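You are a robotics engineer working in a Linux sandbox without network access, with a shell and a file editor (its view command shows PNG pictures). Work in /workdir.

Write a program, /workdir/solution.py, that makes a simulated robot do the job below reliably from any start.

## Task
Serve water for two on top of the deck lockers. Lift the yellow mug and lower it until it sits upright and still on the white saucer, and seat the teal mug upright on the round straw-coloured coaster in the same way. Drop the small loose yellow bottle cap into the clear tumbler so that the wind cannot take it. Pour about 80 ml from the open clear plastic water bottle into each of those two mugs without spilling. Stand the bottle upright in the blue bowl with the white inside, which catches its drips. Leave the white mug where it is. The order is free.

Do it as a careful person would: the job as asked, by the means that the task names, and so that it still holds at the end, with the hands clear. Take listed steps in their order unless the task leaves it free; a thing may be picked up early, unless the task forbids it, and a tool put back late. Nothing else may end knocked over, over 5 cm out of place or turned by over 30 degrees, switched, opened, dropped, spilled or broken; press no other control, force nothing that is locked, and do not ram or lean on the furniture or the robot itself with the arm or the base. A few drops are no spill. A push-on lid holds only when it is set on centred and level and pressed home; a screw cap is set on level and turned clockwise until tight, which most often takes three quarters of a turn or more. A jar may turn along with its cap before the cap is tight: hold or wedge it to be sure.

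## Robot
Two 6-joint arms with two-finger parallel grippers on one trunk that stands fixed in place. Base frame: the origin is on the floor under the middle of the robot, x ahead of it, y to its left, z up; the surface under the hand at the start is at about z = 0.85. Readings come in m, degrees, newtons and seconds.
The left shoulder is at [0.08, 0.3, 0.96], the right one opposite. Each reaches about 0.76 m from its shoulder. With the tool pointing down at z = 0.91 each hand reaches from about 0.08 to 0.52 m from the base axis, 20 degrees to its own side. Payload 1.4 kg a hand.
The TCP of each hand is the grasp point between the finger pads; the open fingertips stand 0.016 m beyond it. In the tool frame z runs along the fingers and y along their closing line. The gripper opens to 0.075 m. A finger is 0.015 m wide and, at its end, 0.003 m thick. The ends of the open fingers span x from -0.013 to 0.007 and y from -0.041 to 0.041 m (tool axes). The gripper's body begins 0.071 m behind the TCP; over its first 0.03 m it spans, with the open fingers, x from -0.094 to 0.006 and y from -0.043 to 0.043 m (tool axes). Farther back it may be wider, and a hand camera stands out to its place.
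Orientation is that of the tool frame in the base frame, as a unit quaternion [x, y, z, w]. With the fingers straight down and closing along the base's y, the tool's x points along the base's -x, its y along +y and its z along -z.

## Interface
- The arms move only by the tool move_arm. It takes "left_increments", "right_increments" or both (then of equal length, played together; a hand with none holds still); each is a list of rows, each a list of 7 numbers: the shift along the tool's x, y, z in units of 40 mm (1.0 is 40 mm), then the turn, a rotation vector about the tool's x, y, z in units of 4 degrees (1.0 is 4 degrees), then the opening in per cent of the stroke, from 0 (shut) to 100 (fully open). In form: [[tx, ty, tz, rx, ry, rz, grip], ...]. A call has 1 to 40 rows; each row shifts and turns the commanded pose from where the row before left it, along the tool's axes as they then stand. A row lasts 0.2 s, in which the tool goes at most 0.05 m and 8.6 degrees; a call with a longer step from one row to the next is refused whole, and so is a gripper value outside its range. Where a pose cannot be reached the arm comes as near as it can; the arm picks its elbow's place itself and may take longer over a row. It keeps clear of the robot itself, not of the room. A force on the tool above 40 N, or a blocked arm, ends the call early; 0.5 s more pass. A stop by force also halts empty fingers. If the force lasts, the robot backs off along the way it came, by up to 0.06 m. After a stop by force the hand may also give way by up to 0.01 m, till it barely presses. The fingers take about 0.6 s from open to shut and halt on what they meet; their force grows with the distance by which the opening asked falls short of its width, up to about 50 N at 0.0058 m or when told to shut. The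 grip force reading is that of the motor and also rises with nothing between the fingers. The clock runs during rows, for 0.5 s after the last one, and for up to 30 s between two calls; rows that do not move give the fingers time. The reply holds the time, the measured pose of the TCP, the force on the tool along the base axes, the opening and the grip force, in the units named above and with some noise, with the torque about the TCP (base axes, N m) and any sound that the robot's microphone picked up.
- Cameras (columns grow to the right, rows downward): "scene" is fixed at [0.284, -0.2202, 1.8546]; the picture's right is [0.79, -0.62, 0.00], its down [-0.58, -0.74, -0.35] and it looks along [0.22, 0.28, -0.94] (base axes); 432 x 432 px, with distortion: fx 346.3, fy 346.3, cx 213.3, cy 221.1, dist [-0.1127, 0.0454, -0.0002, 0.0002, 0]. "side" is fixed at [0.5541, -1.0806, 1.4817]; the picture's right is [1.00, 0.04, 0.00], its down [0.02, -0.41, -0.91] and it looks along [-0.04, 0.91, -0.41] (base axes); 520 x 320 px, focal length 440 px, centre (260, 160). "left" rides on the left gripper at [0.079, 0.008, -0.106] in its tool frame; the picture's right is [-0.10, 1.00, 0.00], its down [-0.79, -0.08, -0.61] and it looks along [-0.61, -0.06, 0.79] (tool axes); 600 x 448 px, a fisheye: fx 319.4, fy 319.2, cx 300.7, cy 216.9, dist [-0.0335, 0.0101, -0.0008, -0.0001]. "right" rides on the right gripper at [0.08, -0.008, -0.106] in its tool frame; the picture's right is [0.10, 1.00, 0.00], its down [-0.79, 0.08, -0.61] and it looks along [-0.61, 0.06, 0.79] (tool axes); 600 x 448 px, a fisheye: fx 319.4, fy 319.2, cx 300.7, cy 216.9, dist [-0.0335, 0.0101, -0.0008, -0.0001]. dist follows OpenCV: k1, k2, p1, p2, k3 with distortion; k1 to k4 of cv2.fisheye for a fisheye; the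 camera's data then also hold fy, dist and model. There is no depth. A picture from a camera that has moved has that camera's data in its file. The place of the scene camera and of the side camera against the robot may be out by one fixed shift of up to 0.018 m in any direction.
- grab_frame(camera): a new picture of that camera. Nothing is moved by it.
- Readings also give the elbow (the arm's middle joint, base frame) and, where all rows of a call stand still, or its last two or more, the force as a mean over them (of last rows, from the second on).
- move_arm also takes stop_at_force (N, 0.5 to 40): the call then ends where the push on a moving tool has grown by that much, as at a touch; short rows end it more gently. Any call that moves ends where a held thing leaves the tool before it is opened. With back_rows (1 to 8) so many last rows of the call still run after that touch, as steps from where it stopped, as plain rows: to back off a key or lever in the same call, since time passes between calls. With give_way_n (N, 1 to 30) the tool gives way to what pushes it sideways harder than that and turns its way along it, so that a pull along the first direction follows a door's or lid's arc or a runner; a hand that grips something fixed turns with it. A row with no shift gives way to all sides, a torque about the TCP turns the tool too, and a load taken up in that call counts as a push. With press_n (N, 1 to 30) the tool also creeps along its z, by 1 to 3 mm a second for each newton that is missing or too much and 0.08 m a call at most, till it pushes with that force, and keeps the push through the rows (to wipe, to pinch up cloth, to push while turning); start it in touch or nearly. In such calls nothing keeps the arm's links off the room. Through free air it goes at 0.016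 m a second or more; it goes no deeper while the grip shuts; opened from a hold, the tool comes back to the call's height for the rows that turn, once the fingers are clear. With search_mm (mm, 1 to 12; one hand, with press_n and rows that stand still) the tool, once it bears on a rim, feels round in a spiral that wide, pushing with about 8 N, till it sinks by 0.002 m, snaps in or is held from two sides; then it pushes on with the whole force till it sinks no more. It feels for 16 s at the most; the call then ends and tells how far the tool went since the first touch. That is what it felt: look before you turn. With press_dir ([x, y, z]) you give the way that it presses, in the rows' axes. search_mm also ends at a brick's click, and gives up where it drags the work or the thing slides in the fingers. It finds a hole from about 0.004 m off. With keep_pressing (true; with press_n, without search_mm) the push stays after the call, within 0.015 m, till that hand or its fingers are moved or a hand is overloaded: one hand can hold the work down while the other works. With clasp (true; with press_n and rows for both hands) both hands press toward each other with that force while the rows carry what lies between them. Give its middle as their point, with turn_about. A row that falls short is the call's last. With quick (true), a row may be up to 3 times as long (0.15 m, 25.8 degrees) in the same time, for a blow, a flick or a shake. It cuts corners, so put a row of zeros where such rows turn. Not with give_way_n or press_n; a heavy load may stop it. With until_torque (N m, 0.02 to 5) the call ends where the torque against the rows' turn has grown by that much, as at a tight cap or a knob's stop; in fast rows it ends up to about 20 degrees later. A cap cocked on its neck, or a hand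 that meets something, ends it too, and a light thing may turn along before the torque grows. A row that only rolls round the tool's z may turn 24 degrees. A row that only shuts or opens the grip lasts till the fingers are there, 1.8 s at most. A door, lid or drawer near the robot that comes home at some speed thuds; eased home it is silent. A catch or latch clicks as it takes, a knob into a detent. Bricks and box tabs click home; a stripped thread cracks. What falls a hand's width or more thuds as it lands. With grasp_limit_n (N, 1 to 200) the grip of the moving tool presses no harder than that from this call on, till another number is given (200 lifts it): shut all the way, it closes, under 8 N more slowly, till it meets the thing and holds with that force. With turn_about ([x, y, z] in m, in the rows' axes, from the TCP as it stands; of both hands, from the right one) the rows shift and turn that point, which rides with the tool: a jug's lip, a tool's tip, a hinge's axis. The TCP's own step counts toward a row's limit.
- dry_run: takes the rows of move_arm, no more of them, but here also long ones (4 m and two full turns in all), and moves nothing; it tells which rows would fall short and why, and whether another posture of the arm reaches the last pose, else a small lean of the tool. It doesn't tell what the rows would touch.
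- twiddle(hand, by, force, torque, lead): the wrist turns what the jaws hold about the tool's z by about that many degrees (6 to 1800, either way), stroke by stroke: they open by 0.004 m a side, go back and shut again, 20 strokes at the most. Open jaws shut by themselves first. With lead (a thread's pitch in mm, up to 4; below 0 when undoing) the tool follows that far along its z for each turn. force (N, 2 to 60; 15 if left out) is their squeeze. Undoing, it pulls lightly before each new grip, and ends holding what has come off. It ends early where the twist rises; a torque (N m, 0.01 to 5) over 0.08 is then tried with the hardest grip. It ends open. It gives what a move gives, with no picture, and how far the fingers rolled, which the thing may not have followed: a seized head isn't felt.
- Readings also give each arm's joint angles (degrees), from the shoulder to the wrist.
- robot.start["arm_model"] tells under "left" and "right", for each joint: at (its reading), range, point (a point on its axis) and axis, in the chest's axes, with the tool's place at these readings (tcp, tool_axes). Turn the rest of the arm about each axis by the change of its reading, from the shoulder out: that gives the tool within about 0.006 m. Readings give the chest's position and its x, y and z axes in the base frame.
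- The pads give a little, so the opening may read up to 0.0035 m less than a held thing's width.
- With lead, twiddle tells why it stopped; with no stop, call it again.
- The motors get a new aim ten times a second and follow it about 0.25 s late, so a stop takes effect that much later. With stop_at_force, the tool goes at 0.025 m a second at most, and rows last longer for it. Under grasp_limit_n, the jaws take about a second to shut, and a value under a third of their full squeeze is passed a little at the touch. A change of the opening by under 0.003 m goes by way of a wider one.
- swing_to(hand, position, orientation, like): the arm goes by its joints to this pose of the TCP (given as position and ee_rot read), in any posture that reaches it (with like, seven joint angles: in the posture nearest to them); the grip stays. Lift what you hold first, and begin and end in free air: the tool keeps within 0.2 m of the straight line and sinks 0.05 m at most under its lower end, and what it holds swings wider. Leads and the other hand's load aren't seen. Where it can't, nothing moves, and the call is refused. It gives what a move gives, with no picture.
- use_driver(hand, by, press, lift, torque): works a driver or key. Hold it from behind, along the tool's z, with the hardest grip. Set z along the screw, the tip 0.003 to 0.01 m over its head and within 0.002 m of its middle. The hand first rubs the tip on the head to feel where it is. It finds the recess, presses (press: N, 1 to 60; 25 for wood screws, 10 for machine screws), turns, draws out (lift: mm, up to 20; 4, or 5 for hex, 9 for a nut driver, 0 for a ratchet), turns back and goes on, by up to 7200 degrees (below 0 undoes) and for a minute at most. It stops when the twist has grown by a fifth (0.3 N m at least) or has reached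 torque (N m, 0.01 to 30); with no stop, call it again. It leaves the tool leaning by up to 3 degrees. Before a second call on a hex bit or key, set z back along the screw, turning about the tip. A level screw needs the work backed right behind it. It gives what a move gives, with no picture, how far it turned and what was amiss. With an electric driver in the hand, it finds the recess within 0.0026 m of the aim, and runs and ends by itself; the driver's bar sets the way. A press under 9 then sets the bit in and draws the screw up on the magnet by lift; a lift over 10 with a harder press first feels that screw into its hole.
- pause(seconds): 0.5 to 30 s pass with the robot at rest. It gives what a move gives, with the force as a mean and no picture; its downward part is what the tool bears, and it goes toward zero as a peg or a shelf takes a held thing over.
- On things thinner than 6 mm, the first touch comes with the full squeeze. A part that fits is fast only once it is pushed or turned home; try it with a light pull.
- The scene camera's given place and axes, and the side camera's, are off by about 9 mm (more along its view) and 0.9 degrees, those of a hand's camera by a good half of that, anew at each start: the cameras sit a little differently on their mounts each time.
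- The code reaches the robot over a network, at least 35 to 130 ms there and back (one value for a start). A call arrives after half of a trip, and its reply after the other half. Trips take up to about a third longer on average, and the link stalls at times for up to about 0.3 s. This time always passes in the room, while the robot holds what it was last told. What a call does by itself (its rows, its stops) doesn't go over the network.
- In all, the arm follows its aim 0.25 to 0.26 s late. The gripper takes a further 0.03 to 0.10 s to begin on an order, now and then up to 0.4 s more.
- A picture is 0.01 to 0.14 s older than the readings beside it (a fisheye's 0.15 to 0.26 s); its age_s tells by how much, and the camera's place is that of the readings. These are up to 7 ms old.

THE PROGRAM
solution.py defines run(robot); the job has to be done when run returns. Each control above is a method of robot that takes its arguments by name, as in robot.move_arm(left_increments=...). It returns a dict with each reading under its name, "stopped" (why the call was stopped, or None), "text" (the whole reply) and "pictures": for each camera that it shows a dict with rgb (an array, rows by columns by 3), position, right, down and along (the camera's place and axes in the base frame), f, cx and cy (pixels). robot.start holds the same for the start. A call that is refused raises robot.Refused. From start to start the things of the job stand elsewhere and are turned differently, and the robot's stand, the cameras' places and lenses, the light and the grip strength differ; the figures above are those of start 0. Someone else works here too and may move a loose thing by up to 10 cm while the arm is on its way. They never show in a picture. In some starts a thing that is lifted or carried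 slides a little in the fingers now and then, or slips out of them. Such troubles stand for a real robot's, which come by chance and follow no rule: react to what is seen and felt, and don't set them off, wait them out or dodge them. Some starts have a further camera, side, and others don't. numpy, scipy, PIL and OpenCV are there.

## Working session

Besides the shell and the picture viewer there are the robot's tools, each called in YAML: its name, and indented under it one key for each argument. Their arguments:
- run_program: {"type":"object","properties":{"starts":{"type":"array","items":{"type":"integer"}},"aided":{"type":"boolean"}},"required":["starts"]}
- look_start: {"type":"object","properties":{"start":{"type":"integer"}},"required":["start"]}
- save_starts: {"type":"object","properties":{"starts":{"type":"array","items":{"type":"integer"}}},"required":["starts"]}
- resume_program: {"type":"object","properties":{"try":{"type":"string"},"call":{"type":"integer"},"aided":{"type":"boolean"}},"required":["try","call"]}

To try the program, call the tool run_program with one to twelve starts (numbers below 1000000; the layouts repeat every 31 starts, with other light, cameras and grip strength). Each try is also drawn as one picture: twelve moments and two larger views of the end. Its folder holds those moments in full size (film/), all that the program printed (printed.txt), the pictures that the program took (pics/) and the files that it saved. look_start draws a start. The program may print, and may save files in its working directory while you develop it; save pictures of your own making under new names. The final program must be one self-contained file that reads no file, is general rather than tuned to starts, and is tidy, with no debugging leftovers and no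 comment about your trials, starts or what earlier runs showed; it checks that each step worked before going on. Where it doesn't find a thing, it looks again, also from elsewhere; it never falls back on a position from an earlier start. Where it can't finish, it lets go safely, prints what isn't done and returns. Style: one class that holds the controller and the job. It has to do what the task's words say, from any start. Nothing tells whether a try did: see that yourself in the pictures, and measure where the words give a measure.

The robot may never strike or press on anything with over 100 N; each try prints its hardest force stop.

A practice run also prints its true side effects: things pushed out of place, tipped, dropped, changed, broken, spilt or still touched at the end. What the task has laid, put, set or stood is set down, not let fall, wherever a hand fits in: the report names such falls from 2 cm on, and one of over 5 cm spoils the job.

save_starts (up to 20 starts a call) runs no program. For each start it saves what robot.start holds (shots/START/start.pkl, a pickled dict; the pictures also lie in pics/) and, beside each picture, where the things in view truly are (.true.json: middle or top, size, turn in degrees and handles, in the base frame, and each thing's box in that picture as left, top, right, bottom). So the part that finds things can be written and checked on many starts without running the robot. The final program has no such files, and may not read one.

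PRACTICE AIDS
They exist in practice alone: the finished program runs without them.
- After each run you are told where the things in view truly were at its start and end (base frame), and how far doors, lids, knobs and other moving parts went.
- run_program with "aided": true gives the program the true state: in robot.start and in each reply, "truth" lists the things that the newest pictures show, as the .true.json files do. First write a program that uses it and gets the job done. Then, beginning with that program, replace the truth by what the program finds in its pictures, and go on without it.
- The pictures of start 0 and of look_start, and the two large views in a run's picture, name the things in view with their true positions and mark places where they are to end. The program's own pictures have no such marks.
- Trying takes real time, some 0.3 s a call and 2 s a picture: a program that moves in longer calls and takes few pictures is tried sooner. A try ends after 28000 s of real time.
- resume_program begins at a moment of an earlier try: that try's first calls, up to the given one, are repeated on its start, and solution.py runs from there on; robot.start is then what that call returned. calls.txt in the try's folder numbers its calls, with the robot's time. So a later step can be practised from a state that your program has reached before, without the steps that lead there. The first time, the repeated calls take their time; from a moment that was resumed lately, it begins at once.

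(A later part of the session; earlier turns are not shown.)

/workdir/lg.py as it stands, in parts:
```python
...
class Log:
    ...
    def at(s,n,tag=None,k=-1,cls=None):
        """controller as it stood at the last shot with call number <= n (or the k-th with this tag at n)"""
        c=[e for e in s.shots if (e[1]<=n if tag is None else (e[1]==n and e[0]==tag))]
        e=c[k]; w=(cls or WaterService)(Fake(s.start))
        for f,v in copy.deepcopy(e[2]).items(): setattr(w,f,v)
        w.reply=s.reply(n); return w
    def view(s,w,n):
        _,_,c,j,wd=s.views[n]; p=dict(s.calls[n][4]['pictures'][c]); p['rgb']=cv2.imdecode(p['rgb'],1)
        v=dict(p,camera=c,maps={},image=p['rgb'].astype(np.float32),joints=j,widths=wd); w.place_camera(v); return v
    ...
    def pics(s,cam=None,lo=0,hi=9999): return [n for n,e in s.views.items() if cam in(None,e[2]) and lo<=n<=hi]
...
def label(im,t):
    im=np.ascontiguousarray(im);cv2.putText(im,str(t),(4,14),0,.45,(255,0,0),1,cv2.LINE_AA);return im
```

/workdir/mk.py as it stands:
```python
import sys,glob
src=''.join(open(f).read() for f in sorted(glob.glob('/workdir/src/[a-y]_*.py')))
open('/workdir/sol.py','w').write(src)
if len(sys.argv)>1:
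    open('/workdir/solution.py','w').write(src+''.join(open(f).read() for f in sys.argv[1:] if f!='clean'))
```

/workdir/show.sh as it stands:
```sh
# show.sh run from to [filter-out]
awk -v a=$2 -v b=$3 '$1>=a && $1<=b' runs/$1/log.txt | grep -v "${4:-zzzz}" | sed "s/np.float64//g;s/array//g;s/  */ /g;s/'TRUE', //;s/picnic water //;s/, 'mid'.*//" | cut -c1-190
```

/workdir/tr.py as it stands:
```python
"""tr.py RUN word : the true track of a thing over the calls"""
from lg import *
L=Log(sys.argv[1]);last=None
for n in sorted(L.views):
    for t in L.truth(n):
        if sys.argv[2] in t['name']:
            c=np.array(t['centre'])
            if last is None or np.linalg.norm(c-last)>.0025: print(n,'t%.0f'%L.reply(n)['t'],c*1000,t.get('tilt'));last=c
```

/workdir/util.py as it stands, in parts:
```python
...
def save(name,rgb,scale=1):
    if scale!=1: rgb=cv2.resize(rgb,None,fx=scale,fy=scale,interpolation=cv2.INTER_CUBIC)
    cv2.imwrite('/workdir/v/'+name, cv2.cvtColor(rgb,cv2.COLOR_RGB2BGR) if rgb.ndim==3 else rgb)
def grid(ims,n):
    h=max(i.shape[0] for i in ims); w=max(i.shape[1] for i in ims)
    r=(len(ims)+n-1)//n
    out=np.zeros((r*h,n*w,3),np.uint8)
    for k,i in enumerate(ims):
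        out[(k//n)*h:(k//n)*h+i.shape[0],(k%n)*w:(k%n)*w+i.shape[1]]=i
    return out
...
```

run_program:
  starts: [217,218,219,220,221,222,223,224,225,226,227,229]
  aided: true

```text
start 217: the program ran to its end; ended at 571 s after 281 calls; force stops 0; side effects: none; picture: runs/026_start217/film.png
truly, at the start (base frame, m): mug middle [0.423, 0.082, 0.894], turned 3.0 degrees; woven coaster middle [0.632, -0.032, 0.852], turned -5.0 degrees; lid middle [0.45, 0.354, 0.856], turned 0.0 degrees; deck tumbler middle [0.444, 0.228, 0.896], turned -92.0 degrees; mug middle [0.555, 0.338, 0.894], turned -84.0 degrees; saucer middle [0.692, 0.228, 0.86], turned -95.0 degrees; picnic water bottle middle [0.508, -0.164, 0.956], turned -52.0 degrees; bowl middle [0.669, -0.211, 0.879], turned -90.0 degrees; mug middle [0.719, -0.336, 0.894], turned 0.0 degrees; deck cloth middle [0.581, -0.621, 0.853]; beaker middle [0.543, -0.245, 0.513], turned -89.0 degrees; towel locker door middle [0.369, 0.255, 0.47], turned to 0.0 degrees (shut 0.0, open 95.0); picnic mat middle [0.579, 0.629, 0.852]; game locker door middle [0.369, -0.195, 0.47], turned to 0.0 degrees (shut 0.0, open 95.0); steel boule middle [0.546, -0.141, 0.496], turned -90.0 degrees
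truly, at the end (base frame, m): mug middle [0.653, -0.036, 0.899], turned -22.0 degrees; woven coaster middle [0.633, -0.032, 0.852], turned -6.0 degrees; deck tumbler middle [0.444, 0.228, 0.896], turned -92.0 degrees; mug middle [0.687, 0.216, 0.9], turned -93.0 degrees; saucer middle [0.692, 0.228, 0.86], turned -94.0 degrees; picnic water bottle middle [0.67, -0.212, 0.963], turned -66.0 degrees; bowl middle [0.669, -0.211, 0.879], turned -90.0 degrees; deck cloth middle [0.581, -0.621, 0.853]; picnic mat middle [0.579, 0.629, 0.852]
truly, parts that move: towel locker door turns from 0 (shut) to 95 (open) degrees: 0 at the start, 0 to 0 on the way, 0 at the end; game locker door turns from 0 (shut) to 95 (open) degrees: 0 at the start, 0 to 0 on the way, 0 at the end
Water is served.

start 218: the program ran to its end; ended at 709 s after 350 calls; force stops 0; side effects: none; picture: runs/026_start218/film.png
truly, at the start (base frame, m): mug middle [0.521, -0.006, 0.894], turned -67.0 degrees; woven coaster middle [0.739, -0.086, 0.852], turned 33.0 degrees; lid middle [0.481, 0.27, 0.856], turned 0.0 degrees; deck tumbler middle [0.506, 0.153, 0.896], turned 103.0 degrees; mug middle [0.641, 0.26, 0.894], turned -16.0 degrees; saucer middle [0.702, 0.095, 0.86], turned 16.0 degrees; picnic water bottle middle [0.469, -0.151, 0.956], turned 111.0 degrees; bowl middle [0.486, -0.289, 0.879], turned 89.0 degrees; picnic mat middle [0.579, 0.579, 0.852]; game locker door middle [0.369, -0.245, 0.47], turned to 0.0 degrees (shut 0.0, open 95.0); towel locker door middle [0.369, 0.205, 0.47], turned to 0.0 degrees (shut 0.0, open 95.0)
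truly, at the end (base frame, m): mug middle [0.726, -0.093, 0.899], turned -155.0 degrees; woven coaster middle [0.742, -0.085, 0.852], turned 32.0 degrees; lid middle [0.51, 0.151, 0.868], turned -25.0 degrees; deck tumbler middle [0.506, 0.153, 0.896], turned 104.0 degrees; mug middle [0.72, 0.089, 0.9], turned -26.0 degrees; saucer middle [0.702, 0.095, 0.86], turned 16.0 degrees; picnic water bottle middle [0.488, -0.289, 0.963], turned 100.0 degrees; bowl middle [0.486, -0.289, 0.879], turned 89.0 degrees; picnic mat middle [0.579, 0.579, 0.852]; deck cloth middle [0.581, -0.671, 0.853]
truly, parts that move: game locker door turns from 0 (shut) to 95 (open) degrees: 0 at the start, 0 to 0 on the way, 0 at the end; towel locker door turns from 0 (shut) to 95 (open) degrees: 0 at the start, 0 to 0 on the way, 0 at the end
505 s: the right arm stopped: the teal mug has slipped out
Water is served.

start 219: the program ran to its end; ended at 514 s after 256 calls; force stops 0; side effects: none; picture: runs/026_start219/film.png
truly, at the start (base frame, m): mug middle [0.43, -0.053, 0.894], turned -2.0 degrees; woven coaster middle [0.662, -0.045, 0.852], turned 168.0 degrees; lid middle [0.412, 0.27, 0.856], turned 0.0 degrees; deck tumbler middle [0.413, 0.047, 0.896], turned 0.0 degrees; mug middle [0.553, 0.272, 0.894], turned -26.0 degrees; saucer middle [0.562, 0.1, 0.86], turned 0.0 degrees; picnic water bottle middle [0.551, -0.191, 0.956], turned 87.0 degrees; bowl middle [0.497, -0.323, 0.879], turned -75.0 degrees; picnic mat middle [0.579, 0.579, 0.852]; mug middle [0.681, -0.42, 0.894], turned 0.0 degrees; game locker door middle [0.369, -0.245, 0.47], turned to 0.0 degrees (shut 0.0, open 95.0); towel locker door middle [0.369, 0.205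, 0.47], turned to 0.0 degrees (shut 0.0, open 95.0)
truly, at the end (base frame, m): mug middle [0.682, -0.053, 0.899], turned -22.0 degrees; woven coaster middle [0.663, -0.045, 0.852], turned 168.0 degrees; lid middle [0.416, 0.046, 0.868], turned -31.0 degrees; deck tumbler middle [0.413, 0.047, 0.896], turned 0.0 degrees; mug middle [0.575, 0.086, 0.9], turned -45.0 degrees; saucer middle [0.562, 0.1, 0.86], turned 0.0 degrees; picnic water bottle middle [0.5, -0.322, 0.963], turned 72.0 degrees; bowl middle [0.497, -0.323, 0.879], turned -75.0 degrees; picnic mat middle [0.579, 0.579, 0.852]
truly, parts that move: game locker door turns from 0 (shut) to 95 (open) degrees: 0 at the start, 0 to 0 on the way, 0 at the end; towel locker door turns from 0 (shut) to 95 (open) degrees: 0 at the start, 0 to 0 on the way, 0 at the end
Water is served.

start 220: the program ran to its end; ended at 626 s after 310 calls; force stops 0; side effects: none; picture: runs/026_start220/film.png
truly, at the start (base frame, m): mug middle [0.469, 0.057, 0.894], turned 83.0 degrees; woven coaster middle [0.649, -0.092, 0.852], turned 178.0 degrees; lid middle [0.461, 0.32, 0.856], turned 0.0 degrees; deck tumbler middle [0.48, 0.192, 0.896], turned 172.0 degrees; mug middle [0.607, 0.331, 0.894], turned -43.0 degrees; saucer middle [0.639, 0.118, 0.86], turned -17.0 degrees; picnic water bottle middle [0.48, -0.084, 0.956], turned 180.0 degrees; bowl middle [0.564, -0.36, 0.879], turned 21.0 degrees; mug middle [0.73, -0.37, 0.894], turned 0.0 degrees; deck cloth middle [0.631, -0.621, 0.853]; picnic mat middle [0.629, 0.629, 0.852]; towel locker door middle [0.419, 0.255, 0.47], turned to 0.0 degrees (shut 0.0, open 95.0); game locker door middle [0.419, -0.195, 0.47], turned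 to 0.0 degrees (shut 0.0, open 95.0)
truly, at the end (base frame, m): mug middle [0.657, -0.073, 0.899], turned 66.0 degrees; woven coaster middle [0.651, -0.091, 0.852], turned 179.0 degrees; lid middle [0.483, 0.191, 0.868], turned -21.0 degrees; deck tumbler middle [0.48, 0.192, 0.896], turned 172.0 degrees; mug middle [0.646, 0.103, 0.9], turned -59.0 degrees; saucer middle [0.639, 0.118, 0.86], turned -17.0 degrees; picnic water bottle middle [0.565, -0.362, 0.963], turned 144.0 degrees; bowl middle [0.564, -0.36, 0.879], turned 21.0 degrees
truly, parts that move: towel locker door turns from 0 (shut) to 95 (open) degrees: 0 at the start, 0 to 0 on the way, 0 at the end; game locker door turns from 0 (shut) to 95 (open) degrees: 0 at the start, 0 to 0 on the way, 0 at the end
Water is served.

start 221: the program ran to its end; ended at 667 s after 350 calls; force stops 0; side effects: none; picture: runs/026_start221/film.png
truly, at the start (base frame, m): mug middle [0.483, -0.003, 0.894], turned 142.0 degrees; woven coaster middle [0.708, 0.003, 0.852], turned 75.0 degrees; lid middle [0.468, 0.32, 0.856], turned 0.0 degrees; deck tumbler middle [0.492, 0.171, 0.896], turned -163.0 degrees; mug middle [0.602, 0.338, 0.894], turned -73.0 degrees; saucer middle [0.708, 0.162, 0.86], turned 96.0 degrees; picnic water bottle middle [0.547, -0.14, 0.956], turned 177.0 degrees; bowl middle [0.562, -0.348, 0.879], turned -33.0 degrees; mug middle [0.737, -0.37, 0.894], turned 0.0 degrees; deck cloth middle [0.631, -0.621, 0.853]; picnic mat middle [0.629, 0.629, 0.852]; towel locker door middle [0.419, 0.255, 0.47], turned to 0.0 degrees (shut 0.0, open 95.0); game locker door middle [0.419, -0.195, 0.47], turned to 0.0 degrees (shut 0.0, open 95.0)
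truly, at the end (base frame, m): mug middle [0.702, 0.022, 0.899], turned 125.0 degrees; woven coaster middle [0.708, 0.005, 0.852], turned 74.0 degrees; lid middle [0.493, 0.17, 0.868], turned -23.0 degrees; deck tumbler middle [0.492, 0.171, 0.896], turned -163.0 degrees; mug middle [0.711, 0.142, 0.9], turned -81.0 degrees; saucer middle [0.708, 0.162, 0.86], turned 96.0 degrees; picnic water bottle middle [0.565, -0.345, 0.964], turned 159.0 degrees; bowl middle [0.562, -0.348, 0.879], turned -33.0 degrees
truly, parts that move: towel locker door turns from 0 (shut) to 95 (open) degrees: 0 at the start, 0 to 0 on the way, 0 at the end; game locker door turns from 0 (shut) to 95 (open) degrees: 0 at the start, 0 to 0 on the way, 0 at the end
482 s: the right arm stopped: the teal mug has slipped out
Water is served.

start 222: the program ran to its end; ended at 666 s after 332 calls; force stops 0; side effects: none; picture: runs/026_start222/film.png
truly, at the start (base frame, m): mug middle [0.495, -0.03, 0.894], turned 0.0 degrees; woven coaster middle [0.692, -0.138, 0.852], turned 82.0 degrees; lid middle [0.466, 0.27, 0.856], turned 0.0 degrees; deck tumbler middle [0.51, 0.075, 0.896], turned 101.0 degrees; mug middle [0.653, 0.278, 0.894], turned 153.0 degrees; saucer middle [0.708, 0.118, 0.86], turned -4.0 degrees; picnic water bottle middle [0.468, -0.127, 0.956], turned 58.0 degrees; bowl middle [0.509, -0.321, 0.879], turned 71.0 degrees; mug middle [0.735, -0.42, 0.894], turned 0.0 degrees; picnic mat middle [0.629, 0.579, 0.852]; game locker door middle [0.419, -0.245, 0.47], turned to 0.0 degrees (shut 0.0, open 95.0); towel locker door middle [0.419, 0.205, 0.47], turned to 0.0 degrees (shut 0.0, open 95.0); deck cloth middle [0.631, -0.671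, 0.853]
truly, at the end (base frame, m): mug middle [0.713, -0.145, 0.899], turned -25.0 degrees; woven coaster middle [0.692, -0.138, 0.852], turned 82.0 degrees; lid middle [0.512, 0.074, 0.868], turned -21.0 degrees; deck tumbler middle [0.51, 0.075, 0.896], turned 101.0 degrees; mug middle [0.69, 0.12, 0.9], turned -178.0 degrees; saucer middle [0.708, 0.118, 0.86], turned -4.0 degrees; picnic water bottle middle [0.511, -0.32, 0.963], turned 34.0 degrees; bowl middle [0.509, -0.321, 0.879], turned 71.0 degrees
truly, parts that move: game locker door turns from 0 (shut) to 95 (open) degrees: 0 at the start, 0 to 0 on the way, 0 at the end; towel locker door turns from 0 (shut) to 95 (open) degrees: 0 at the start, 0 to 0 on the way, 0 at the end
Water is served.

start 223: the program ran to its end; ended at 616 s after 313 calls; force stops 0; side effects: none; picture: runs/026_start223/film.png
truly, at the start (base frame, m): mug middle [0.523, 0.1, 0.894], turned 89.0 degrees; woven coaster middle [0.726, -0.029, 0.852], turned -100.0 degrees; lid middle [0.5, 0.405, 0.856], turned 0.0 degrees; deck tumbler middle [0.494, 0.282, 0.896], turned 74.0 degrees; mug middle [0.639, 0.395, 0.894], turned 0.0 degrees; saucer middle [0.694, 0.257, 0.86], turned 86.0 degrees; picnic water bottle middle [0.611, -0.012, 0.956], turned 95.0 degrees; bowl middle [0.568, -0.272, 0.879], turned 166.0 degrees; deck cloth middle [0.631, -0.571, 0.853]; mug middle [0.769, -0.285, 0.894], turned 0.0 degrees; towel locker door middle [0.419, 0.305, 0.47], turned to 0.0 degrees (shut 0.0, open 95.0); game locker door middle [0.419, -0.145, 0.47], turned to 0.0 degrees (shut 0.0, open 95.0)
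truly, at the end (base frame, m): mug middle [0.738, -0.015, 0.899], turned 51.0 degrees; woven coaster middle [0.725, -0.029, 0.852], turned -100.0 degrees; lid middle [0.496, 0.281, 0.868], turned 2.0 degrees; deck tumbler middle [0.494, 0.282, 0.896], turned 74.0 degrees; mug middle [0.711, 0.248, 0.9], turned -28.0 degrees; saucer middle [0.694, 0.257, 0.86], turned 86.0 degrees; picnic water bottle middle [0.567, -0.27, 0.963], turned 63.0 degrees; bowl middle [0.568, -0.272, 0.879], turned 166.0 degrees
truly, parts that move: towel locker door turns from 0 (shut) to 95 (open) degrees: 0 at the start, 0 to 0 on the way, 0 at the end; game locker door turns from 0 (shut) to 95 (open) degrees: 0 at the start, 0 to 0 on the way, 0 at the end
441 s: the bottle does not show where it was let go
Water is served.

start 224: the program ran to its end; ended at 686 s after 354 calls; force stops 0; side effects: none; picture: runs/026_start224/film.png
truly, at the start (base frame, m): mug middle [0.494, 0.02, 0.894], turned 0.0 degrees; woven coaster middle [0.719, -0.02, 0.852], turned 107.0 degrees; lid middle [0.465, 0.32, 0.856], turned 0.0 degrees; deck tumbler middle [0.476, 0.12, 0.896], turned -1.0 degrees; mug middle [0.65, 0.333, 0.894], turned 100.0 degrees; saucer middle [0.611, 0.159, 0.86], turned -96.0 degrees; picnic water bottle middle [0.532, -0.096, 0.956], turned -3.0 degrees; bowl middle [0.534, -0.231, 0.879], turned -155.0 degrees; mug middle [0.734, -0.37, 0.894], turned 0.0 degrees; deck cloth middle [0.631, -0.621, 0.853]; picnic mat middle [0.629, 0.629, 0.852]; towel locker door middle [0.419, 0.255, 0.47], turned to 0.0 degrees (shut 0.0, open 95.0); game locker door middle [0.419, -0.195, 0.47], turned to 0.0 degrees (shut 0.0, open 95.0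)
truly, at the end (base frame, m): mug middle [0.735, -0.032, 0.899], turned -42.0 degrees; woven coaster middle [0.721, -0.019, 0.852], turned 106.0 degrees; lid middle [0.477, 0.119, 0.868], turned -34.0 degrees; deck tumbler middle [0.476, 0.12, 0.896], turned 0.0 degrees; mug middle [0.628, 0.167, 0.9], turned 26.0 degrees; saucer middle [0.611, 0.159, 0.86], turned -96.0 degrees; picnic water bottle middle [0.536, -0.23, 0.963], turned -11.0 degrees; bowl middle [0.534, -0.231, 0.879], turned -155.0 degrees
truly, parts that move: towel locker door turns from 0 (shut) to 95 (open) degrees: 0 at the start, 0 to 0 on the way, 0 at the end; game locker door turns from 0 (shut) to 95 (open) degrees: 0 at the start, 0 to 0 on the way, 0 at the end
203 s: the bottle slipped as it was lifted
Water is served.

start 225: the program ran to its end; ended at 656 s after 339 calls; force stops 0; side effects: none; picture: runs/026_start225/film.png
truly, at the start (base frame, m): mug middle [0.425, 0.05, 0.894], turned -81.0 degrees; woven coaster middle [0.69, 0.053, 0.852], turned -43.0 degrees; lid middle [0.429, 0.37, 0.856], turned 0.0 degrees; deck tumbler middle [0.429, 0.263, 0.896], turned -79.0 degrees; mug middle [0.55, 0.394, 0.894], turned 106.0 degrees; saucer middle [0.595, 0.224, 0.86], turned 175.0 degrees; picnic water bottle middle [0.549, -0.071, 0.956], turned -68.0 degrees; bowl middle [0.519, -0.29, 0.879], turned -45.0 degrees; mug middle [0.698, -0.32, 0.894], turned 0.0 degrees; deck cloth middle [0.581, -0.571, 0.853]; beaker middle [0.442, -0.301, 0.513], turned -80.0 degrees; beaker middle [0.442, -0.194, 0.513], turned -90.0 degrees; towel locker door middle [0.369, 0.305, 0.47], turned to 0.0 degrees (shut 0.0, open 95.0); game locker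 door middle [0.369, -0.145, 0.47], turned to 0.0 degrees (shut 0.0, open 95.0)
truly, at the end (base frame, m): mug middle [0.701, 0.035, 0.899], turned -59.0 degrees; woven coaster middle [0.692, 0.051, 0.852], turned -42.0 degrees; deck tumbler middle [0.429, 0.263, 0.896], turned -78.0 degrees; mug middle [0.613, 0.235, 0.9], turned 33.0 degrees; saucer middle [0.595, 0.224, 0.86], turned 175.0 degrees; picnic water bottle middle [0.519, -0.289, 0.963], turned -77.0 degrees; bowl middle [0.519, -0.29, 0.879], turned -45.0 degrees; deck cloth middle [0.581, -0.571, 0.853]; picnic mat middle [0.579, 0.679, 0.852]
truly, parts that move: towel locker door turns from 0 (shut) to 95 (open) degrees: 0 at the start, 0 to 0 on the way, 0 at the end; game locker door turns from 0 (shut) to 95 (open) degrees: 0 at the start, 0 to 0 on the way, 0 at the end
581 s: the left arm stopped: the yellow mug has slipped out
Water is served.

start 226: the program ran to its end; ended at 685 s after 353 calls; force stops 0; side effects: none; picture: runs/026_start226/film.png
truly, at the start (base frame, m): mug middle [0.543, 0.05, 0.894], turned -11.0 degrees; woven coaster middle [0.736, -0.036, 0.852], turned 134.0 degrees; lid middle [0.5, 0.363, 0.856], turned 0.0 degrees; deck tumbler middle [0.484, 0.176, 0.896], turned 4.0 degrees; mug middle [0.668, 0.361, 0.894], turned -12.0 degrees; saucer middle [0.67, 0.212, 0.86], turned -92.0 degrees; picnic water bottle middle [0.517, -0.069, 0.956], turned 107.0 degrees; bowl middle [0.591, -0.259, 0.879], turned -50.0 degrees; mug middle [0.769, -0.327, 0.894], turned 0.0 degrees; deck cloth middle [0.631, -0.621, 0.853]; picnic mat middle [0.629, 0.629, 0.852]; towel locker door middle [0.419, 0.255, 0.47], turned to 0.0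 degrees (shut 0.0, open 95.0); game locker door middle [0.419, -0.195, 0.47], turned to 0.0 degrees (shut 0.0, open 95.0)
truly, at the end (base frame, m): mug middle [0.75, -0.047, 0.899], turned -47.0 degrees; woven coaster middle [0.736, -0.036, 0.852], turned 134.0 degrees; lid middle [0.492, 0.173, 0.868], turned -24.0 degrees; deck tumbler middle [0.484, 0.176, 0.896], turned 4.0 degrees; mug middle [0.687, 0.208, 0.9], turned -13.0 degrees; saucer middle [0.67, 0.212, 0.86], turned -92.0 degrees; picnic water bottle middle [0.594, -0.261, 0.963], turned 80.0 degrees; bowl middle [0.591, -0.259, 0.879], turned -50.0 degrees
truly, parts that move: towel locker door turns from 0 (shut) to 95 (open) degrees: 0 at the start, 0 to 0 on the way, 0 at the end; game locker door turns from 0 (shut) to 95 (open) degrees: 0 at the start, 0 to 0 on the way, 0 at the end
Water is served.

start 227: the program ran to its end; ended at 1271 s after 686 calls; force stops 0; side effects: bowl was pushed out of place; picture: runs/026_start227/film.png
truly, at the start (base frame, m): mug middle [0.51, -0.07, 0.894], turned -75.0 degrees; woven coaster middle [0.686, -0.106, 0.852], turned -57.0 degrees; lid middle [0.539, 0.27, 0.856], turned 0.0 degrees; deck tumbler middle [0.464, 0.163, 0.896], turned -9.0 degrees; mug middle [0.743, 0.268, 0.894], turned 84.0 degrees; saucer middle [0.7, 0.112, 0.86], turned 91.0 degrees; picnic water bottle middle [0.517, -0.187, 0.956], turned 171.0 degrees; bowl middle [0.651, -0.397, 0.879], turned 104.0 degrees; picnic mat middle [0.629, 0.579, 0.852]; mug middle [0.808, -0.42, 0.894], turned 0.0 degrees; game locker door middle [0.419, -0.245, 0.47], turned to 0.0 degrees (shut 0.0, open 95.0); towel locker door middle [0.419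, 0.205, 0.47], turned to 0.0 degrees (shut 0.0, open 95.0); deck cloth middle [0.631, -0.671, 0.853]
truly, at the end (base frame, m): mug middle [0.698, -0.113, 0.899], turned -15.0 degrees; woven coaster middle [0.68, -0.108, 0.852], turned -56.0 degrees; lid middle [0.467, 0.16, 0.868], turned -18.0 degrees; deck tumbler middle [0.464, 0.163, 0.896], turned -9.0 degrees; mug middle [0.718, 0.108, 0.9], turned 1.0 degrees; saucer middle [0.698, 0.109, 0.86], turned 91.0 degrees; picnic water bottle middle [0.507, -0.082, 0.963], turned -174.0 degrees; bowl middle [0.504, -0.085, 0.879], turned 120.0 degrees
truly, parts that move: game locker door turns from 0 (shut) to 95 (open) degrees: 0 at the start, 0 to 0 on the way, 0 at the end; towel locker door turns from 0 (shut) to 95 (open) degrees: 0 at the start, 0 to 0 on the way, 0 at the end
206 s: the left arm stopped: the yellow mug has slipped out
496 s: the bottle does not reach the teal mug
508 s: the bottle does not reach the teal mug
521 s: the bottle does not reach the teal mug
654 s: the left hand does not come to rest
820 s: the bottle has slipped in the fingers
Water is served.

start 229: the program ran to its end; ended at 729 s after 361 calls; force stops 0; side effects: none; picture: runs/026_start229/film.png
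truly, at the start (base frame, m): mug middle [0.499, 0.07, 0.894], turned 0.0 degrees; woven coaster middle [0.679, -0.056, 0.852], turned -25.0 degrees; lid middle [0.47, 0.37, 0.856], turned 0.0 degrees; deck tumbler middle [0.471, 0.284, 0.896], turned 130.0 degrees; mug middle [0.629, 0.406, 0.894], turned 161.0 degrees; saucer middle [0.767, 0.18, 0.86], turned -88.0 degrees; picnic water bottle middle [0.46, -0.046, 0.956], turned -9.0 degrees; bowl middle [0.543, -0.236, 0.879], turned -65.0 degrees; mug middle [0.739, -0.32, 0.894], turned 0.0 degrees; deck cloth middle [0.631, -0.571, 0.853]; towel locker door middle [0.419, 0.305, 0.47], turned to 0.0 degrees (shut 0.0, open 95.0); game locker door middle [0.419, -0.145, 0.47], turned to 0.0 degrees (shut 0.0, open 95.0)
truly, at the end (base frame, m): mug middle [0.694, -0.059, 0.899], turned -4.0 degrees; woven coaster middle [0.678, -0.057, 0.852], turned -25.0 degrees; lid middle [0.473, 0.283, 0.868], turned 57.0 degrees; deck tumbler middle [0.471, 0.284, 0.896], turned 130.0 degrees; mug middle [0.764, 0.197, 0.9], turned 110.0 degrees; saucer middle [0.767, 0.18, 0.86], turned -88.0 degrees; picnic water bottle middle [0.545, -0.235, 0.963], turned -37.0 degrees; bowl middle [0.543, -0.236, 0.879], turned -65.0 degrees
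truly, parts that move: towel locker door turns from 0 (shut) to 95 (open) degrees: 0 at the start, 0 to 0 on the way, 0 at the end; game locker door turns from 0 (shut) to 95 (open) degrees: 0 at the start, 0 to 0 on the way, 0 at the end
601 s: the left arm stopped: the yellow mug has slipped out
Water is served.
```

```bash
cd /workdir; export OMP_NUM_THREADS=1; python mk.py >/dev/null; python tr.py 026_start227 bowl | cut -c1-120 | head -30; for r in runs/026_*; do echo -n "${r#runs/026_start}: "; grep "splash\|measure\|aim_lip" $r/log.txt | awk '$3=="splash"{printf "%s:", $5} $3=="measure"{printf "%.0f ", $6} $3=="aim_lip"{printf "| "}'; echo; done
```

```text
3 t6 [ 651. -397.  879.] 0
436 t805 [ 551. -166.  888.] 18
444 t820 [510. -86. 890.] 22
456 t851 [ 503. -102.  893.] 32
462 t861 [506. -82. 879.] 0
605 t1134 [504. -85. 879.] 0
217: | 71.0:0 73.2:0 75.4:0 77.6:0 79.8:0 82.0:42 83.4:67 83.4:70 84.1:79 | 83.1:0 85.3:45 86.3:76 
218: | 71.0:0 73.2:0 75.4:0 77.6:0 79.8:23 82.0:56 82.6:74 82.3:76 | 81.3:0 83.5:38 85.4:75 84.3:76 
219: | 71.0:0 73.2:0 75.4:0 77.6:0 79.8:0 82.0:37 84.0:75 | 83.0:38 84.8:78 
220: | 71.0:0 73.2:0 75.4:0 77.6:0 79.8:25 82.0:57 82.6:72 82.6:78 | 81.6:0 83.8:41 85.3:73 84.6:73 85.1:74 85.5:80 
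221: | 71.0:0 73.2:0 75.4:0 77.6:0 79.8:28 82.0:49 83.6:76 | 82.6:0 84.8:45 85.9:66 86.2:74 86.3:85 
222: | 71.0:0 73.2:0 75.4:0 77.6:0 79.8:25 82.0:54 83.0:74 82.6:75 | 81.6:0 83.8:37 85.8:72 85.1:72 85.8:81 
223: | 71.0:0 73.2:0 75.4:0 77.6:0 79.8:27 82.0:55 82.9:80 | 81.9:0 84.1:40 85.7:77 
224: | 71.0:0 73.2:0 75.4:0 77.6:0 79.8:17 82.0:47 83.5:68 83.6:76 | 82.6:0 84.8:48 85.5:63 86.3:81 
225: | 71.0:0 73.2:0 75.4:0 77.6:0 79.8:23 82.0:56 82.6:74 82.4:76 | 81.4:0 83.6:32 85.8:70 85.0:74 85.3:79 
226: | 71.0:0 73.2:0 75.4:0 77.6:0 79.8:33 | 80.0:47 82.1:79 | 81.1:0 83.3:32 85.5:73 84.4:74 84.9:75 
227: | 71.0:0 73.2:0 75.4:0 77.6:0 79.8:25 82.0:52 83.1:71 83.1:78 | 75.8:0 78.0:0 80.2:0 82.4:16 84.6:47 85.9:82 
229: | 71.0:0 73.2:0 75.4:0 77.6:0 79.8:0 82.0:43 83.2:58 84.4:79 | 83.4:15 85.6:49 86.8:78 
```

View /workdir/runs/026_start227/film.png

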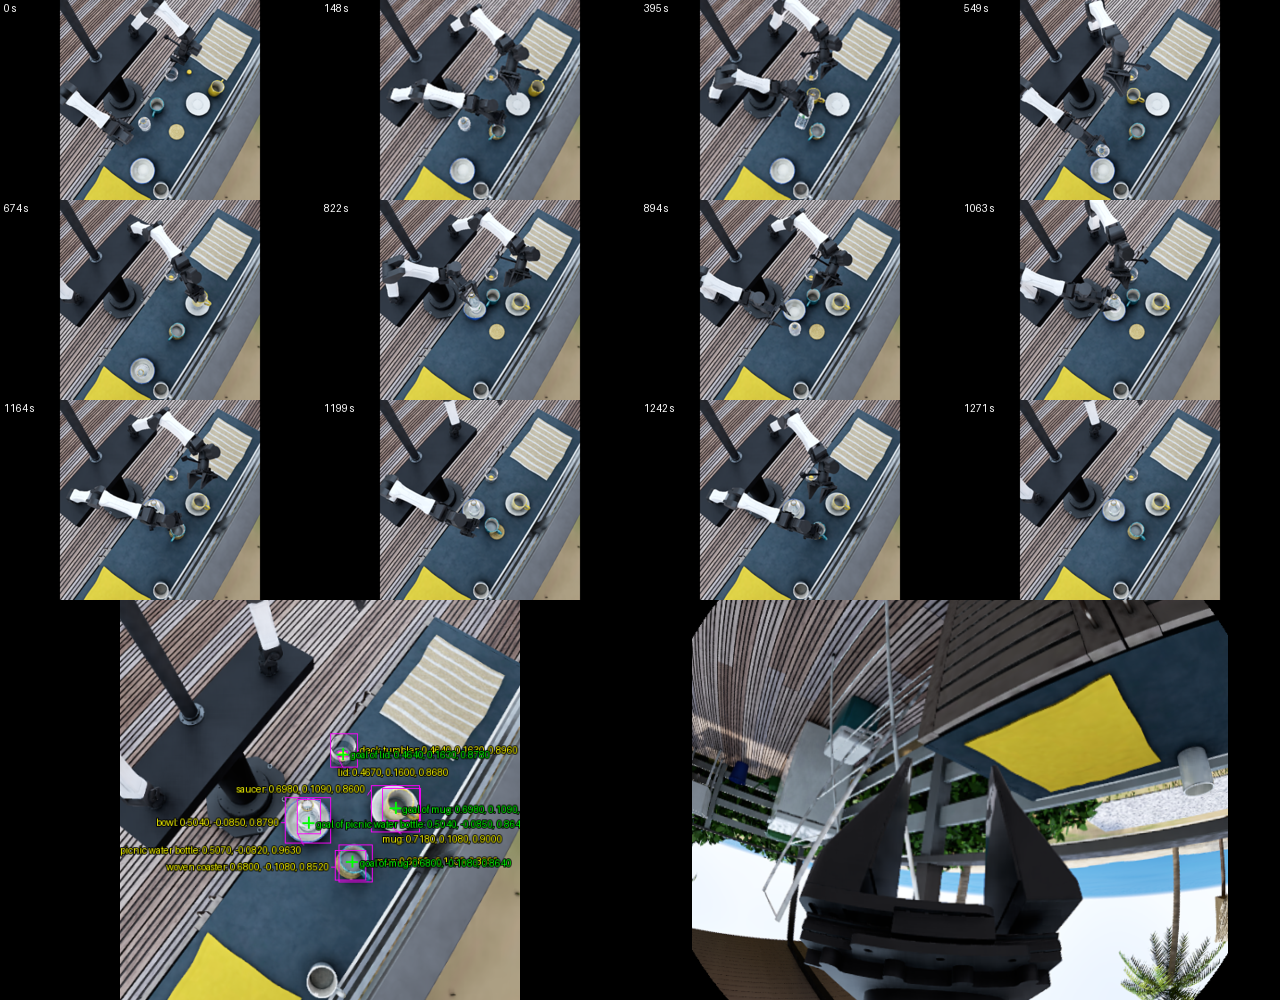

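```bash
cd /workdir; bash show.sh 026_start227 415 470 'settle|lip|plan_placing' | cut -c1-230 | head -80
```

```text
416 779.3 settle right [-5.3 5.9 -1.6] -> [-2.9 0. -5.3] 3 trim [-0.8 0.9 -1.2 0.9 0.9 -0.6]
420 784.2 settle right [-3.3 -0. -4.8] -> [-2.5 0.3 -5.3] 3 trim [-0.6 0.7 -1.2 0.9 0.4 -0.3]
421 784.2 look right bot76
425 789.6 settle right [-3.5 0.6 -3.2] -> [-4.3 0.5 -9.7] 3 trim [-0.7 0.8 -1.2 1. 0.7 0.1]
425 789.6 grip right 0.0 7
426 792.0 -> width 0.0587 42.6 err [-3.7 0.4 -8.6] None
427 792.0 lift right 3.8359293926661535
430 795.8 LABEL False [-6.8 0.4 10.7] [-0.3 5.7 0.4]
430 795.8 look right 
430 795.8 load bottle foot [ 650.2 -388.2 76. ] tilt [1.2 0.1] inhand [77.4 0. 17.4] [-55.8 0. -12.9] W 3.2 w 58.0 run 0 ('bottle', [0.642, -0.39, 0.971], 'tilt', 2, [0.863, 1.079]
434 800.9 settle right [ -0.8 1.9 -10.1] -> [-3.3 0.2 -7. ] 3 trim [-0.4 -0.5 -1.2 2.2 0.3 0. ]
434 800.9 plan_pour teal mug [551.4 47.1 850. ] . 0.01
434 800.9 -> [([-12.3, 61.8, 2. ]), ([ 598. , 96.4, 1056.8, -71.4, 18.7, -108.1]), '.']
434 800.9 travel right [498.9 -51.8 964.8 -12.3 13. 0. ]
437 805.4 LABEL False [-13.1 0.8 10.5] [ 0.9 23.1 0.8]
438 805.4 locate bowl False [ 651.5 -396.6 849.9] [ 651.5 -396.6 849.9]
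438 805.4 look scene bow0 sau99 coa91 whi96 tum80 yel60 tea69 bot54
438 805.4 look right yel79
438 805.4 look side bow-17 sau99 coa93 whi60 tum68 yel79 tea73 bot-17
438 805.4 load bottle foot [ 546.2 -150.6 70. ] tilt [-3.4 -3.6] inhand [78.9 -0.1 16.3] [-56.7 -1.2 -8.5] W 3.6 w 58.0 run 2 ('bottle', [0.534, -0.15, 0.971], 'tilt', 7, [0.86, 1.082]
438 805.4 travel right [494.4 -49.8 966. -12.3 8.5 -1.3]
442 814.5 settle right [ 5.4 -16.7 36.4] -> [ 2.7 -12.7 34.8] 3 trim [1. 1.2 1.2 2.4 2.4 2.4]
442 814.5 travel left [ 598. 96.4 1056.8 -71.4 18.7 -108.1]
445 820.3 LABEL False [-0. 0.4 14.3] [ 2.1 24.8 0.8]
445 820.3 SLID bottle
447 820.3 WIDE bottle [129. -0. 44.] [-54.2 0. -18.7]
447 820.3 SLID bottle
447 820.3 look left bow42 coa55 whi14 yel31 tea40 bot34
447 820.3 look right tea71 bot58
447 820.3 look scene bow0 sau99 coa92 whi96 tum81 yel59 tea63 bot27
447 820.3 look side bow-17 sau99 coa93 whi60 tum70 yel79 bot45
447 820.3 load bottle foot [514.7 -74.2 14.6] tilt [-10.4 4.7] inhand [133.1 -3.5 32.8] [-55. 1.4 -15.9] W 0.0 w 57.7 run 57 ('bottle', [0.493, -0.062, 0.971], 'tilt', 10, [0.859, 1.082]
447 820.3 !! RuntimeError('the bottle has slipped in the fingers')
447 820.3 recover
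447 820.3 travel left [ 244.9 525.3 1088.8 47.5 65. -8. ]
448 831.0 survey
450 831.0 travel left [ 355. 248.2 1111.7 -18. 70.4 -9.1]
453 836.3 LABEL False [-0. 0.4 14.3] [ 2.1 24.8 0.8]
453 836.3 look left sau99 coa88 tum98 yel75 tea66 bot30
453 836.3 look right tea74 bot47
453 836.3 load bottle foot [511.9 -69.8 16.3] tilt [-9.7 4. ] inhand [133.9 -4.1 28.8] [-55.3 1.7 -14.9] W 0.0 w 57.7 run 57 ('bottle', [0.493, -0.06, 0.97], 'tilt', 11, [0.858, 1.083]
453 836.3 locate bowl True [ 654.3 -396.6 849.9] [503.5 -68.2 850. ]
453 836.3 things bow [503.5 -68.2] sau [699.8 108.1] coa [ 688. -104.6] whi [ 788.9 -420.9] tum [466.2 162.7] yel [700.7 106.9] tea [552.6 48.2]
453 836.3 fill teal mug
453 836.3 set_aside right
453 836.3 plan_placing right [ 577.6 -179.1 850. ]
453 836.3 -> [([13.1, 0. ]), (0.03477882544696331)]
453 836.3 place right .
453 836.3 plan_placing right [ 577.6 -179.1 850. ]
453 836.3 -> [([13.1, 0. ]), (0.03477882544696331)]
453 836.3 plan_placing right [ 577.6 -179.1 850. ]
453 836.3 -> [([13.1, 0. ]), (0.03477882544696331)]
453 836.3 travel left [ 570.1 30.2 1109. -78.4 15.9 -130.2]
454 847.0 plan_placing right [ 577.6 -179.1 850. ]
454 847.0 -> [([13.1, 0. ]), (0.03477882544696331)]
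454 847.0 travel right [ 584.3 -177.4 1013.9 13.1 15. 1.7]
457 851.0 LABEL False [10.6 1.1 7.1] [-0.2 11.5 1.8]
458 851.0 locate bowl True [503.6 -68.3 850. ] [ 500.7 -118.4 850. ]
458 851.0 look right bow0 yel48 tea-2 bot45
458 851.0 look scene bow93 sau99 coa91 whi96 tum67 yel60 tea67 bot23
458 851.0 look side sau99 coa93 whi60 tum67 yel79 tea81 bot60
458 851.0 load bottle foot [ 503.3 -181.9 34.1] tilt [0.2 0.2] inhand [135.1 -3. 29.4] [-55.3 1. -15. ] W 0.0 w 58.2 run 58 ('bottle', [0.502, -0.181, 0.993], 'tilt', 0, [0.886, 1.099]
458 851.0 plan_placing right [ 577.6 -179.1 850. ]
458 851.0 -> [([19.1, 0. ]), (0.0012656296342611313)]
458 851.0 travel right [ 583.9 -176.4 1015.1 19.1 15.1 1.1]
461 861.3 settle right [-13.9 -2.9 -26.8] -> [-2.7 2.2 -9.1] 2 trim [-0.7 -0.4 -1.2 -2.4 0.9 0.1]
464 861.3 LABEL False [10.6 1.1 7.1] [-0.2 11.5 1.8]
465 861.3 locate bowl True [ 500.7 -118.4 850. ] [508.2 -82.4 850. ]
465 861.3 look right bow55 yel89 tea76 bot47
465 861.3 look scene bow89 sau99 coa91 whi95 tum66 yel60 tea64 bot28
465 861.3 look left bow97 whi75 tea78 bot57
465 861.3 look side sau99 coa93 whi60 tum67 yel79 tea83 bot54
465 861.3 load bottle foot [ 565. -182.1 18. ] tilt [3.8 1.3] inhand [136.2 -2.9 22.7] [-55.9 1. -12.6] W 1.5 w 58.2 run 59 ('bottle', [0.572, -0.177, 0.976], 'tilt', 3, [0.868, 1.084]
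465 861.3 plan_placing right [ 577.6 -179.1 850. ]
465 861.3 -> [([3.1, 0. ]), (0.02216780136525631)]
465 861.3 travel right [ 585.3 -178.2 1014.9 3.1 12.7 1. ]
468 870.1 settle right [ -8.6 2.2 -19. ] -> [-1.7 0.7 -6.3] 2 trim [-0.8 -0.6 -1.2 -2.4 0.6 -0.3]
```

```bash
cd /workdir; grep -v "look\|settle\|lip miss\|load \|splash\|measure\|plan_placing\|travel\|grip\|step_back\|locate" runs/026_start227/log.txt | awk '$1>40 && $1<420' | cut -c1-190 | head -110
```

```text
 42  91.7      -> width 0.0386 0.0 err [-0.1 -0.5 -0.1] None
 45  93.7   things bow [ 649.6 -398.6] sau [701.2 109.7] yel [741.8 247.1] tea [504.8 -53. ] coa [ 686.1 -108.1] bot [ 517. -188.] whi [ 787.6 -422.7] tum [465.2 160.9]
 45  93.7 prepare teal mug
 45  93.7  plan_pour teal mug [ 686.1 -108.1  855. ] . 0.016
 45  93.7    -> [array([28. , 93.4,  2.1]), array([ 648.6,  -18.5, 1121.7,  -42. ,   18.8, -117.4]), '.']
 45  93.7  plan_grasp teal mug [ 686.1 -108.1  855. ]
 45  93.7    -> ['right', array([31.2, 23.4, 51.4]), np.float64(0.147464221840512), np.float64(0.0050000000000000044)]
 45  93.7  seat teal mug .
 45  93.7   pick teal mug [ 686.1 -108.1  855. ] .
 58 118.9      -> width 0.013 54.0 err [ 0.8 -0.4  2. ] None
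 58 118.9    lift right 2.5
 63 125.9   place right .
 63 125.9      -> [array([5.1, 0. ]), np.float64(0.027871299535036087)]
 63 125.9      -> [array([5.1, 0. ]), np.float64(0.027871299535036087)]
 64 133.1      -> [array([5.1, 0. ]), np.float64(0.027871299535036087)]
 67 135.9      -> [array([5.1, 0. ]), np.float64(0.026157524436712265)]
 72 140.3      -> [array([3., 0.]), np.float64(0.027013730257749557)]
 82 155.3    lower right [688.6 -72.5 936.6   3.   29.3  -3.3]
 83 158.3      -> width 0.008 54.0 err [-0.6  0.1  1.1] [ 686.7 -108.4    4.3]
 84 159.9       -> width 0.0401 0.1 err [ 0.1 -0.3 -0.3] None
 88 162.1    things bow [ 651.2 -398.1] sau [701.8 110.3] yel [742.1 247.9] coa [ 688.  -107.8] bot [ 517.7 -188.1] whi [ 789.6 -422. ] tum [465.2 161.1] tea [ 688.7 -109.8]
 88 162.1 prepare yellow mug
 88 162.1  plan_pour yellow mug [701.8 110.3 856. ] . 0.016
 88 162.1    -> None
 88 162.1  plan_pour yellow mug [742.1 247.9 850. ] . 0.012
 88 162.1    -> None
 88 162.1  plan_pour yellow mug [552.4  37.9 850. ] . 0.016
 88 162.1    -> [array([23.9, 89.9,  2.1]), array([ 586.3,   95.3, 1031.6,  -69.8,   22.6, -122.7]), '.']
 88 162.1  plan_grasp yellow mug [552.4  37.9 850. ]
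 88 162.1    -> ['left', array([-16. ,  23.6, -29.5]), np.float64(0.16488775639620923), np.float64(0.022540529145527066)]
 88 162.1  pick yellow mug [552.4  37.9 850. ] .
105 198.3     -> width 0.012 54.3 err [1.9 0.4 3. ] None
105 198.3   lift left 2.5
111 206.2    SWING left None z 1003 -> 1002
111 206.2    !! RuntimeError('the left arm stopped: the yellow mug has slipped out')
111 206.2   !! RuntimeError('the left arm stopped: the yellow mug has slipped out')
111 206.2  !! RuntimeError('the left arm stopped: the yellow mug has slipped out')
111 206.2 recover
112 207.8     -> width 0.04 0.2 err [-0.  -0.1  0. ] None
117 218.8  survey
125 227.6    things bow [ 651.8 -396.5] sau [700.6 110.3] coa [ 688.2 -106.1] bot [ 517.8 -186.9] whi [ 789.5 -421.1] tum [465.1 162.5] tea [ 687.3 -108.8] yel [754.4 225.8]
125 227.6 prepare yellow mug
125 227.6  plan_pour yellow mug [700.6 110.3 856. ] . 0.016
125 227.6    -> None
125 227.6  plan_pour yellow mug [754.4 225.8 850. ] . 0.012
125 227.6    -> None
125 227.6  plan_pour yellow mug [552.3  52.3 850. ] . 0.016
125 227.6    -> [array([33. , 98.5,  2.1]), array([ 527.6,  128. , 1027.3,  -62.9,   51.7, -113.8]), '.']
125 227.6  plan_grasp yellow mug [552.3  52.3 850. ]
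125 227.6    -> ['left', array([ 2.5, 18.4, 13.7]), np.float64(-0.1952645788105447), np.float64(0.01741007065876965)]
125 227.6  pick yellow mug [552.3  52.3 850. ] .
142 260.2     -> width 0.0069 54.1 err [ 2.3 -0.4  6.4] None
142 260.2   lift left 2.5
149 269.3    SWING left stopped in row 2 (left hand): the arm was blocked; z 959 -> 976
151 271.6    SWING left stopped in row 2 (left hand): the arm was blocked; z 960 -> 977
151 271.6  place left .
151 271.6     -> [array([-68.7,   0. ]), np.float64(0.025701984763145447)]
151 271.6     -> [array([-68.7,   0. ]), np.float64(0.025701984763145447)]
152 278.2     -> [array([-68.7,   0. ]), np.float64(0.025701984763145447)]
155 283.6     -> [array([-70.7,   0. ]), np.float64(0.02943596988916397)]
159 289.6     -> [array([-68.7,   0. ]), np.float64(0.025063008069992065)]
171 308.3   lower left [586.8  63.9 936.9 -68.7  23.9   3.9]
172 311.2     -> width 0.0066 54.2 err [ 0.2 -0.9  1.2] [553.   51.5  -1. ]
173 312.8      -> width 0.0398 0.0 err [-0.3 -0.2  0.7] None
177 314.8 fill yellow mug
177 314.8  pick bottle [ 651.5 -397.2  856.9]
177 314.8   plan_grasp bottle [ 651.5 -397.2  856.9]
177 314.8     -> ['right', array([ 15.6,  13.9, -57.3]), np.float64(1.6448883951248647), np.float64(0.05900000000000005)]
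191 344.1     -> width 0.0597 41.2 err [-0.2  0.  -1.1] None
192 344.1   lift right 4.6
197 351.9  plan_pour yellow mug [552.1  53.8 850. ] . 0.01
197 351.9    -> [array([ 30.1, 100.7,   2.1]), array([ 512.6,  127.9, 1025.4,  -55. ,   48.4, -122.9]), '.']
206 372.9  aim_lip yellow mug [ 525.1 1757.9   36.1]
253 496.4 fill teal mug
253 496.4  pick bottle [ 651.9 -396.9  856.9]
253 496.4  plan_pour teal mug [ 687.8 -108.6  855.3] . 0.01
253 496.4    -> None
253 496.4  plan_pour teal mug [ 687.8 -108.6  855.3] . 0.007
253 496.4    -> None
253 496.4  plan_pour teal mug [ 687.8 -108.6  855.3] . 0.004
253 496.4    -> None
253 496.4  plan_pour teal mug [ 687.8 -108.6  855.3] . 0.003
253 496.4    -> None
253 496.4  !! RuntimeError('the bottle does not reach the teal mug')
253 496.4 recover
254 502.8  survey
259 508.3    things bow [ 652.2 -396.5] sau [700.2 108.1] coa [ 689.2 -105.7] whi [ 789.7 -421. ] tum [466.2 162.3] tea [ 687.5 -108.2] yel [551.7  53. ]
259 508.3 fill teal mug
259 508.3  pick bottle [ 652.2 -396.5  856.9]
259 508.3  plan_pour teal mug [ 687.5 -108.2  855.4] . 0.01
259 508.3    -> None
259 508.3  plan_pour teal mug [ 687.5 -108.2  855.4] . 0.007
259 508.3    -> None
259 508.3  plan_pour teal mug [ 687.5 -108.2  855.4] . 0.004
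259 508.3    -> None
259 508.3  plan_pour teal mug [ 687.5 -108.2  855.4] . 0.003
259 508.3    -> None
259 508.3  !! RuntimeError('the bottle does not reach the teal mug')
259 508.3 recover
260 515.5  survey
265 521.3    things bow [ 652.2 -396.4] sau [699.9 108.1] coa [ 689.1 -105.5] whi [ 789.7 -421. ] tum [466.3 162.3] tea [ 687.6 -108.2] yel [551.5  53. ]
265 521.3 fill teal mug
265 521.3  pick bottle [ 652.2 -396.4  856.9]
265 521.3  plan_pour teal mug [ 687.6 -108.2  855.4] . 0.01
265 521.3    -> None
265 521.3  plan_pour teal mug [ 687.6 -108.2  855.4] . 0.007
265 521.3    -> None
265 521.3  plan_pour teal mug [ 687.6 -108.2  855.4] . 0.004
265 521.3    -> None
265 521.3  plan_pour teal mug [ 687.6 -108.2  855.4] . 0.003
```

```bash
cd /workdir; export OMP_NUM_THREADS=1; cat > e3.py <<'EOF'
from lg import *
L=Log('026_start227'); w=L.at(427)
print(L.pics(None,420,448))
ims=[label(L.view(w,n)['rgb'].copy(),n) for n in L.pics('right',420,448)]
save('a.png',grid(ims,3))
EOF
python e3.py; grep -c "LABEL False" runs/02[56]_*/log.txt | grep -v ":0"; cat t30.py | head -40
```

```text
[421, 427, 430, 436, 437, 438, 444, 445, 446, 447]
runs/025_start208/log.txt:3
runs/025_start57/log.txt:1
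runs/026_start224/log.txt:2
runs/026_start227/log.txt:9
from lg import *
import os,time
for run in sorted(os.listdir('runs')):
    if not run.startswith(('022','024')): continue
    L=Log(run)
    E=[e for e in L.shots if e[0]=='lower' and e[2]['held']['right']=='bottle']
    if not E: continue
    a=[x for x in L.shots if x[0]=='after' and x[1]>E[-1][1]][0];b=[x for x in L.shots if x[0]=='before' and x[1]>E[-1][1]][0]
    w=L.at(a[1],'after',0)
    if 'bottle' not in w.known: continue
    V=[L.view(w,n) for n in L.pics(None,b[1]+1,a[1])];t0=time.time()
    up=w.search('bottle',V,w.foot('bottle'),(.02,.02));f,sc,A=w.search_leaning(V)
    T=[t for k in L.views if k>E[-1][1] for t in L.truth(k) if 'bottle' in t['name']][-1]
    print(run,'agree %.2f up %.2f lean %.2f'%(w.agreement(V,'bottle') or -1,up[1],sc),(f-w.foot('bowl'))*1000,np.degrees(A[:2,2]),T['tilt'],'%.1fs'%(time.time()-t0))
```

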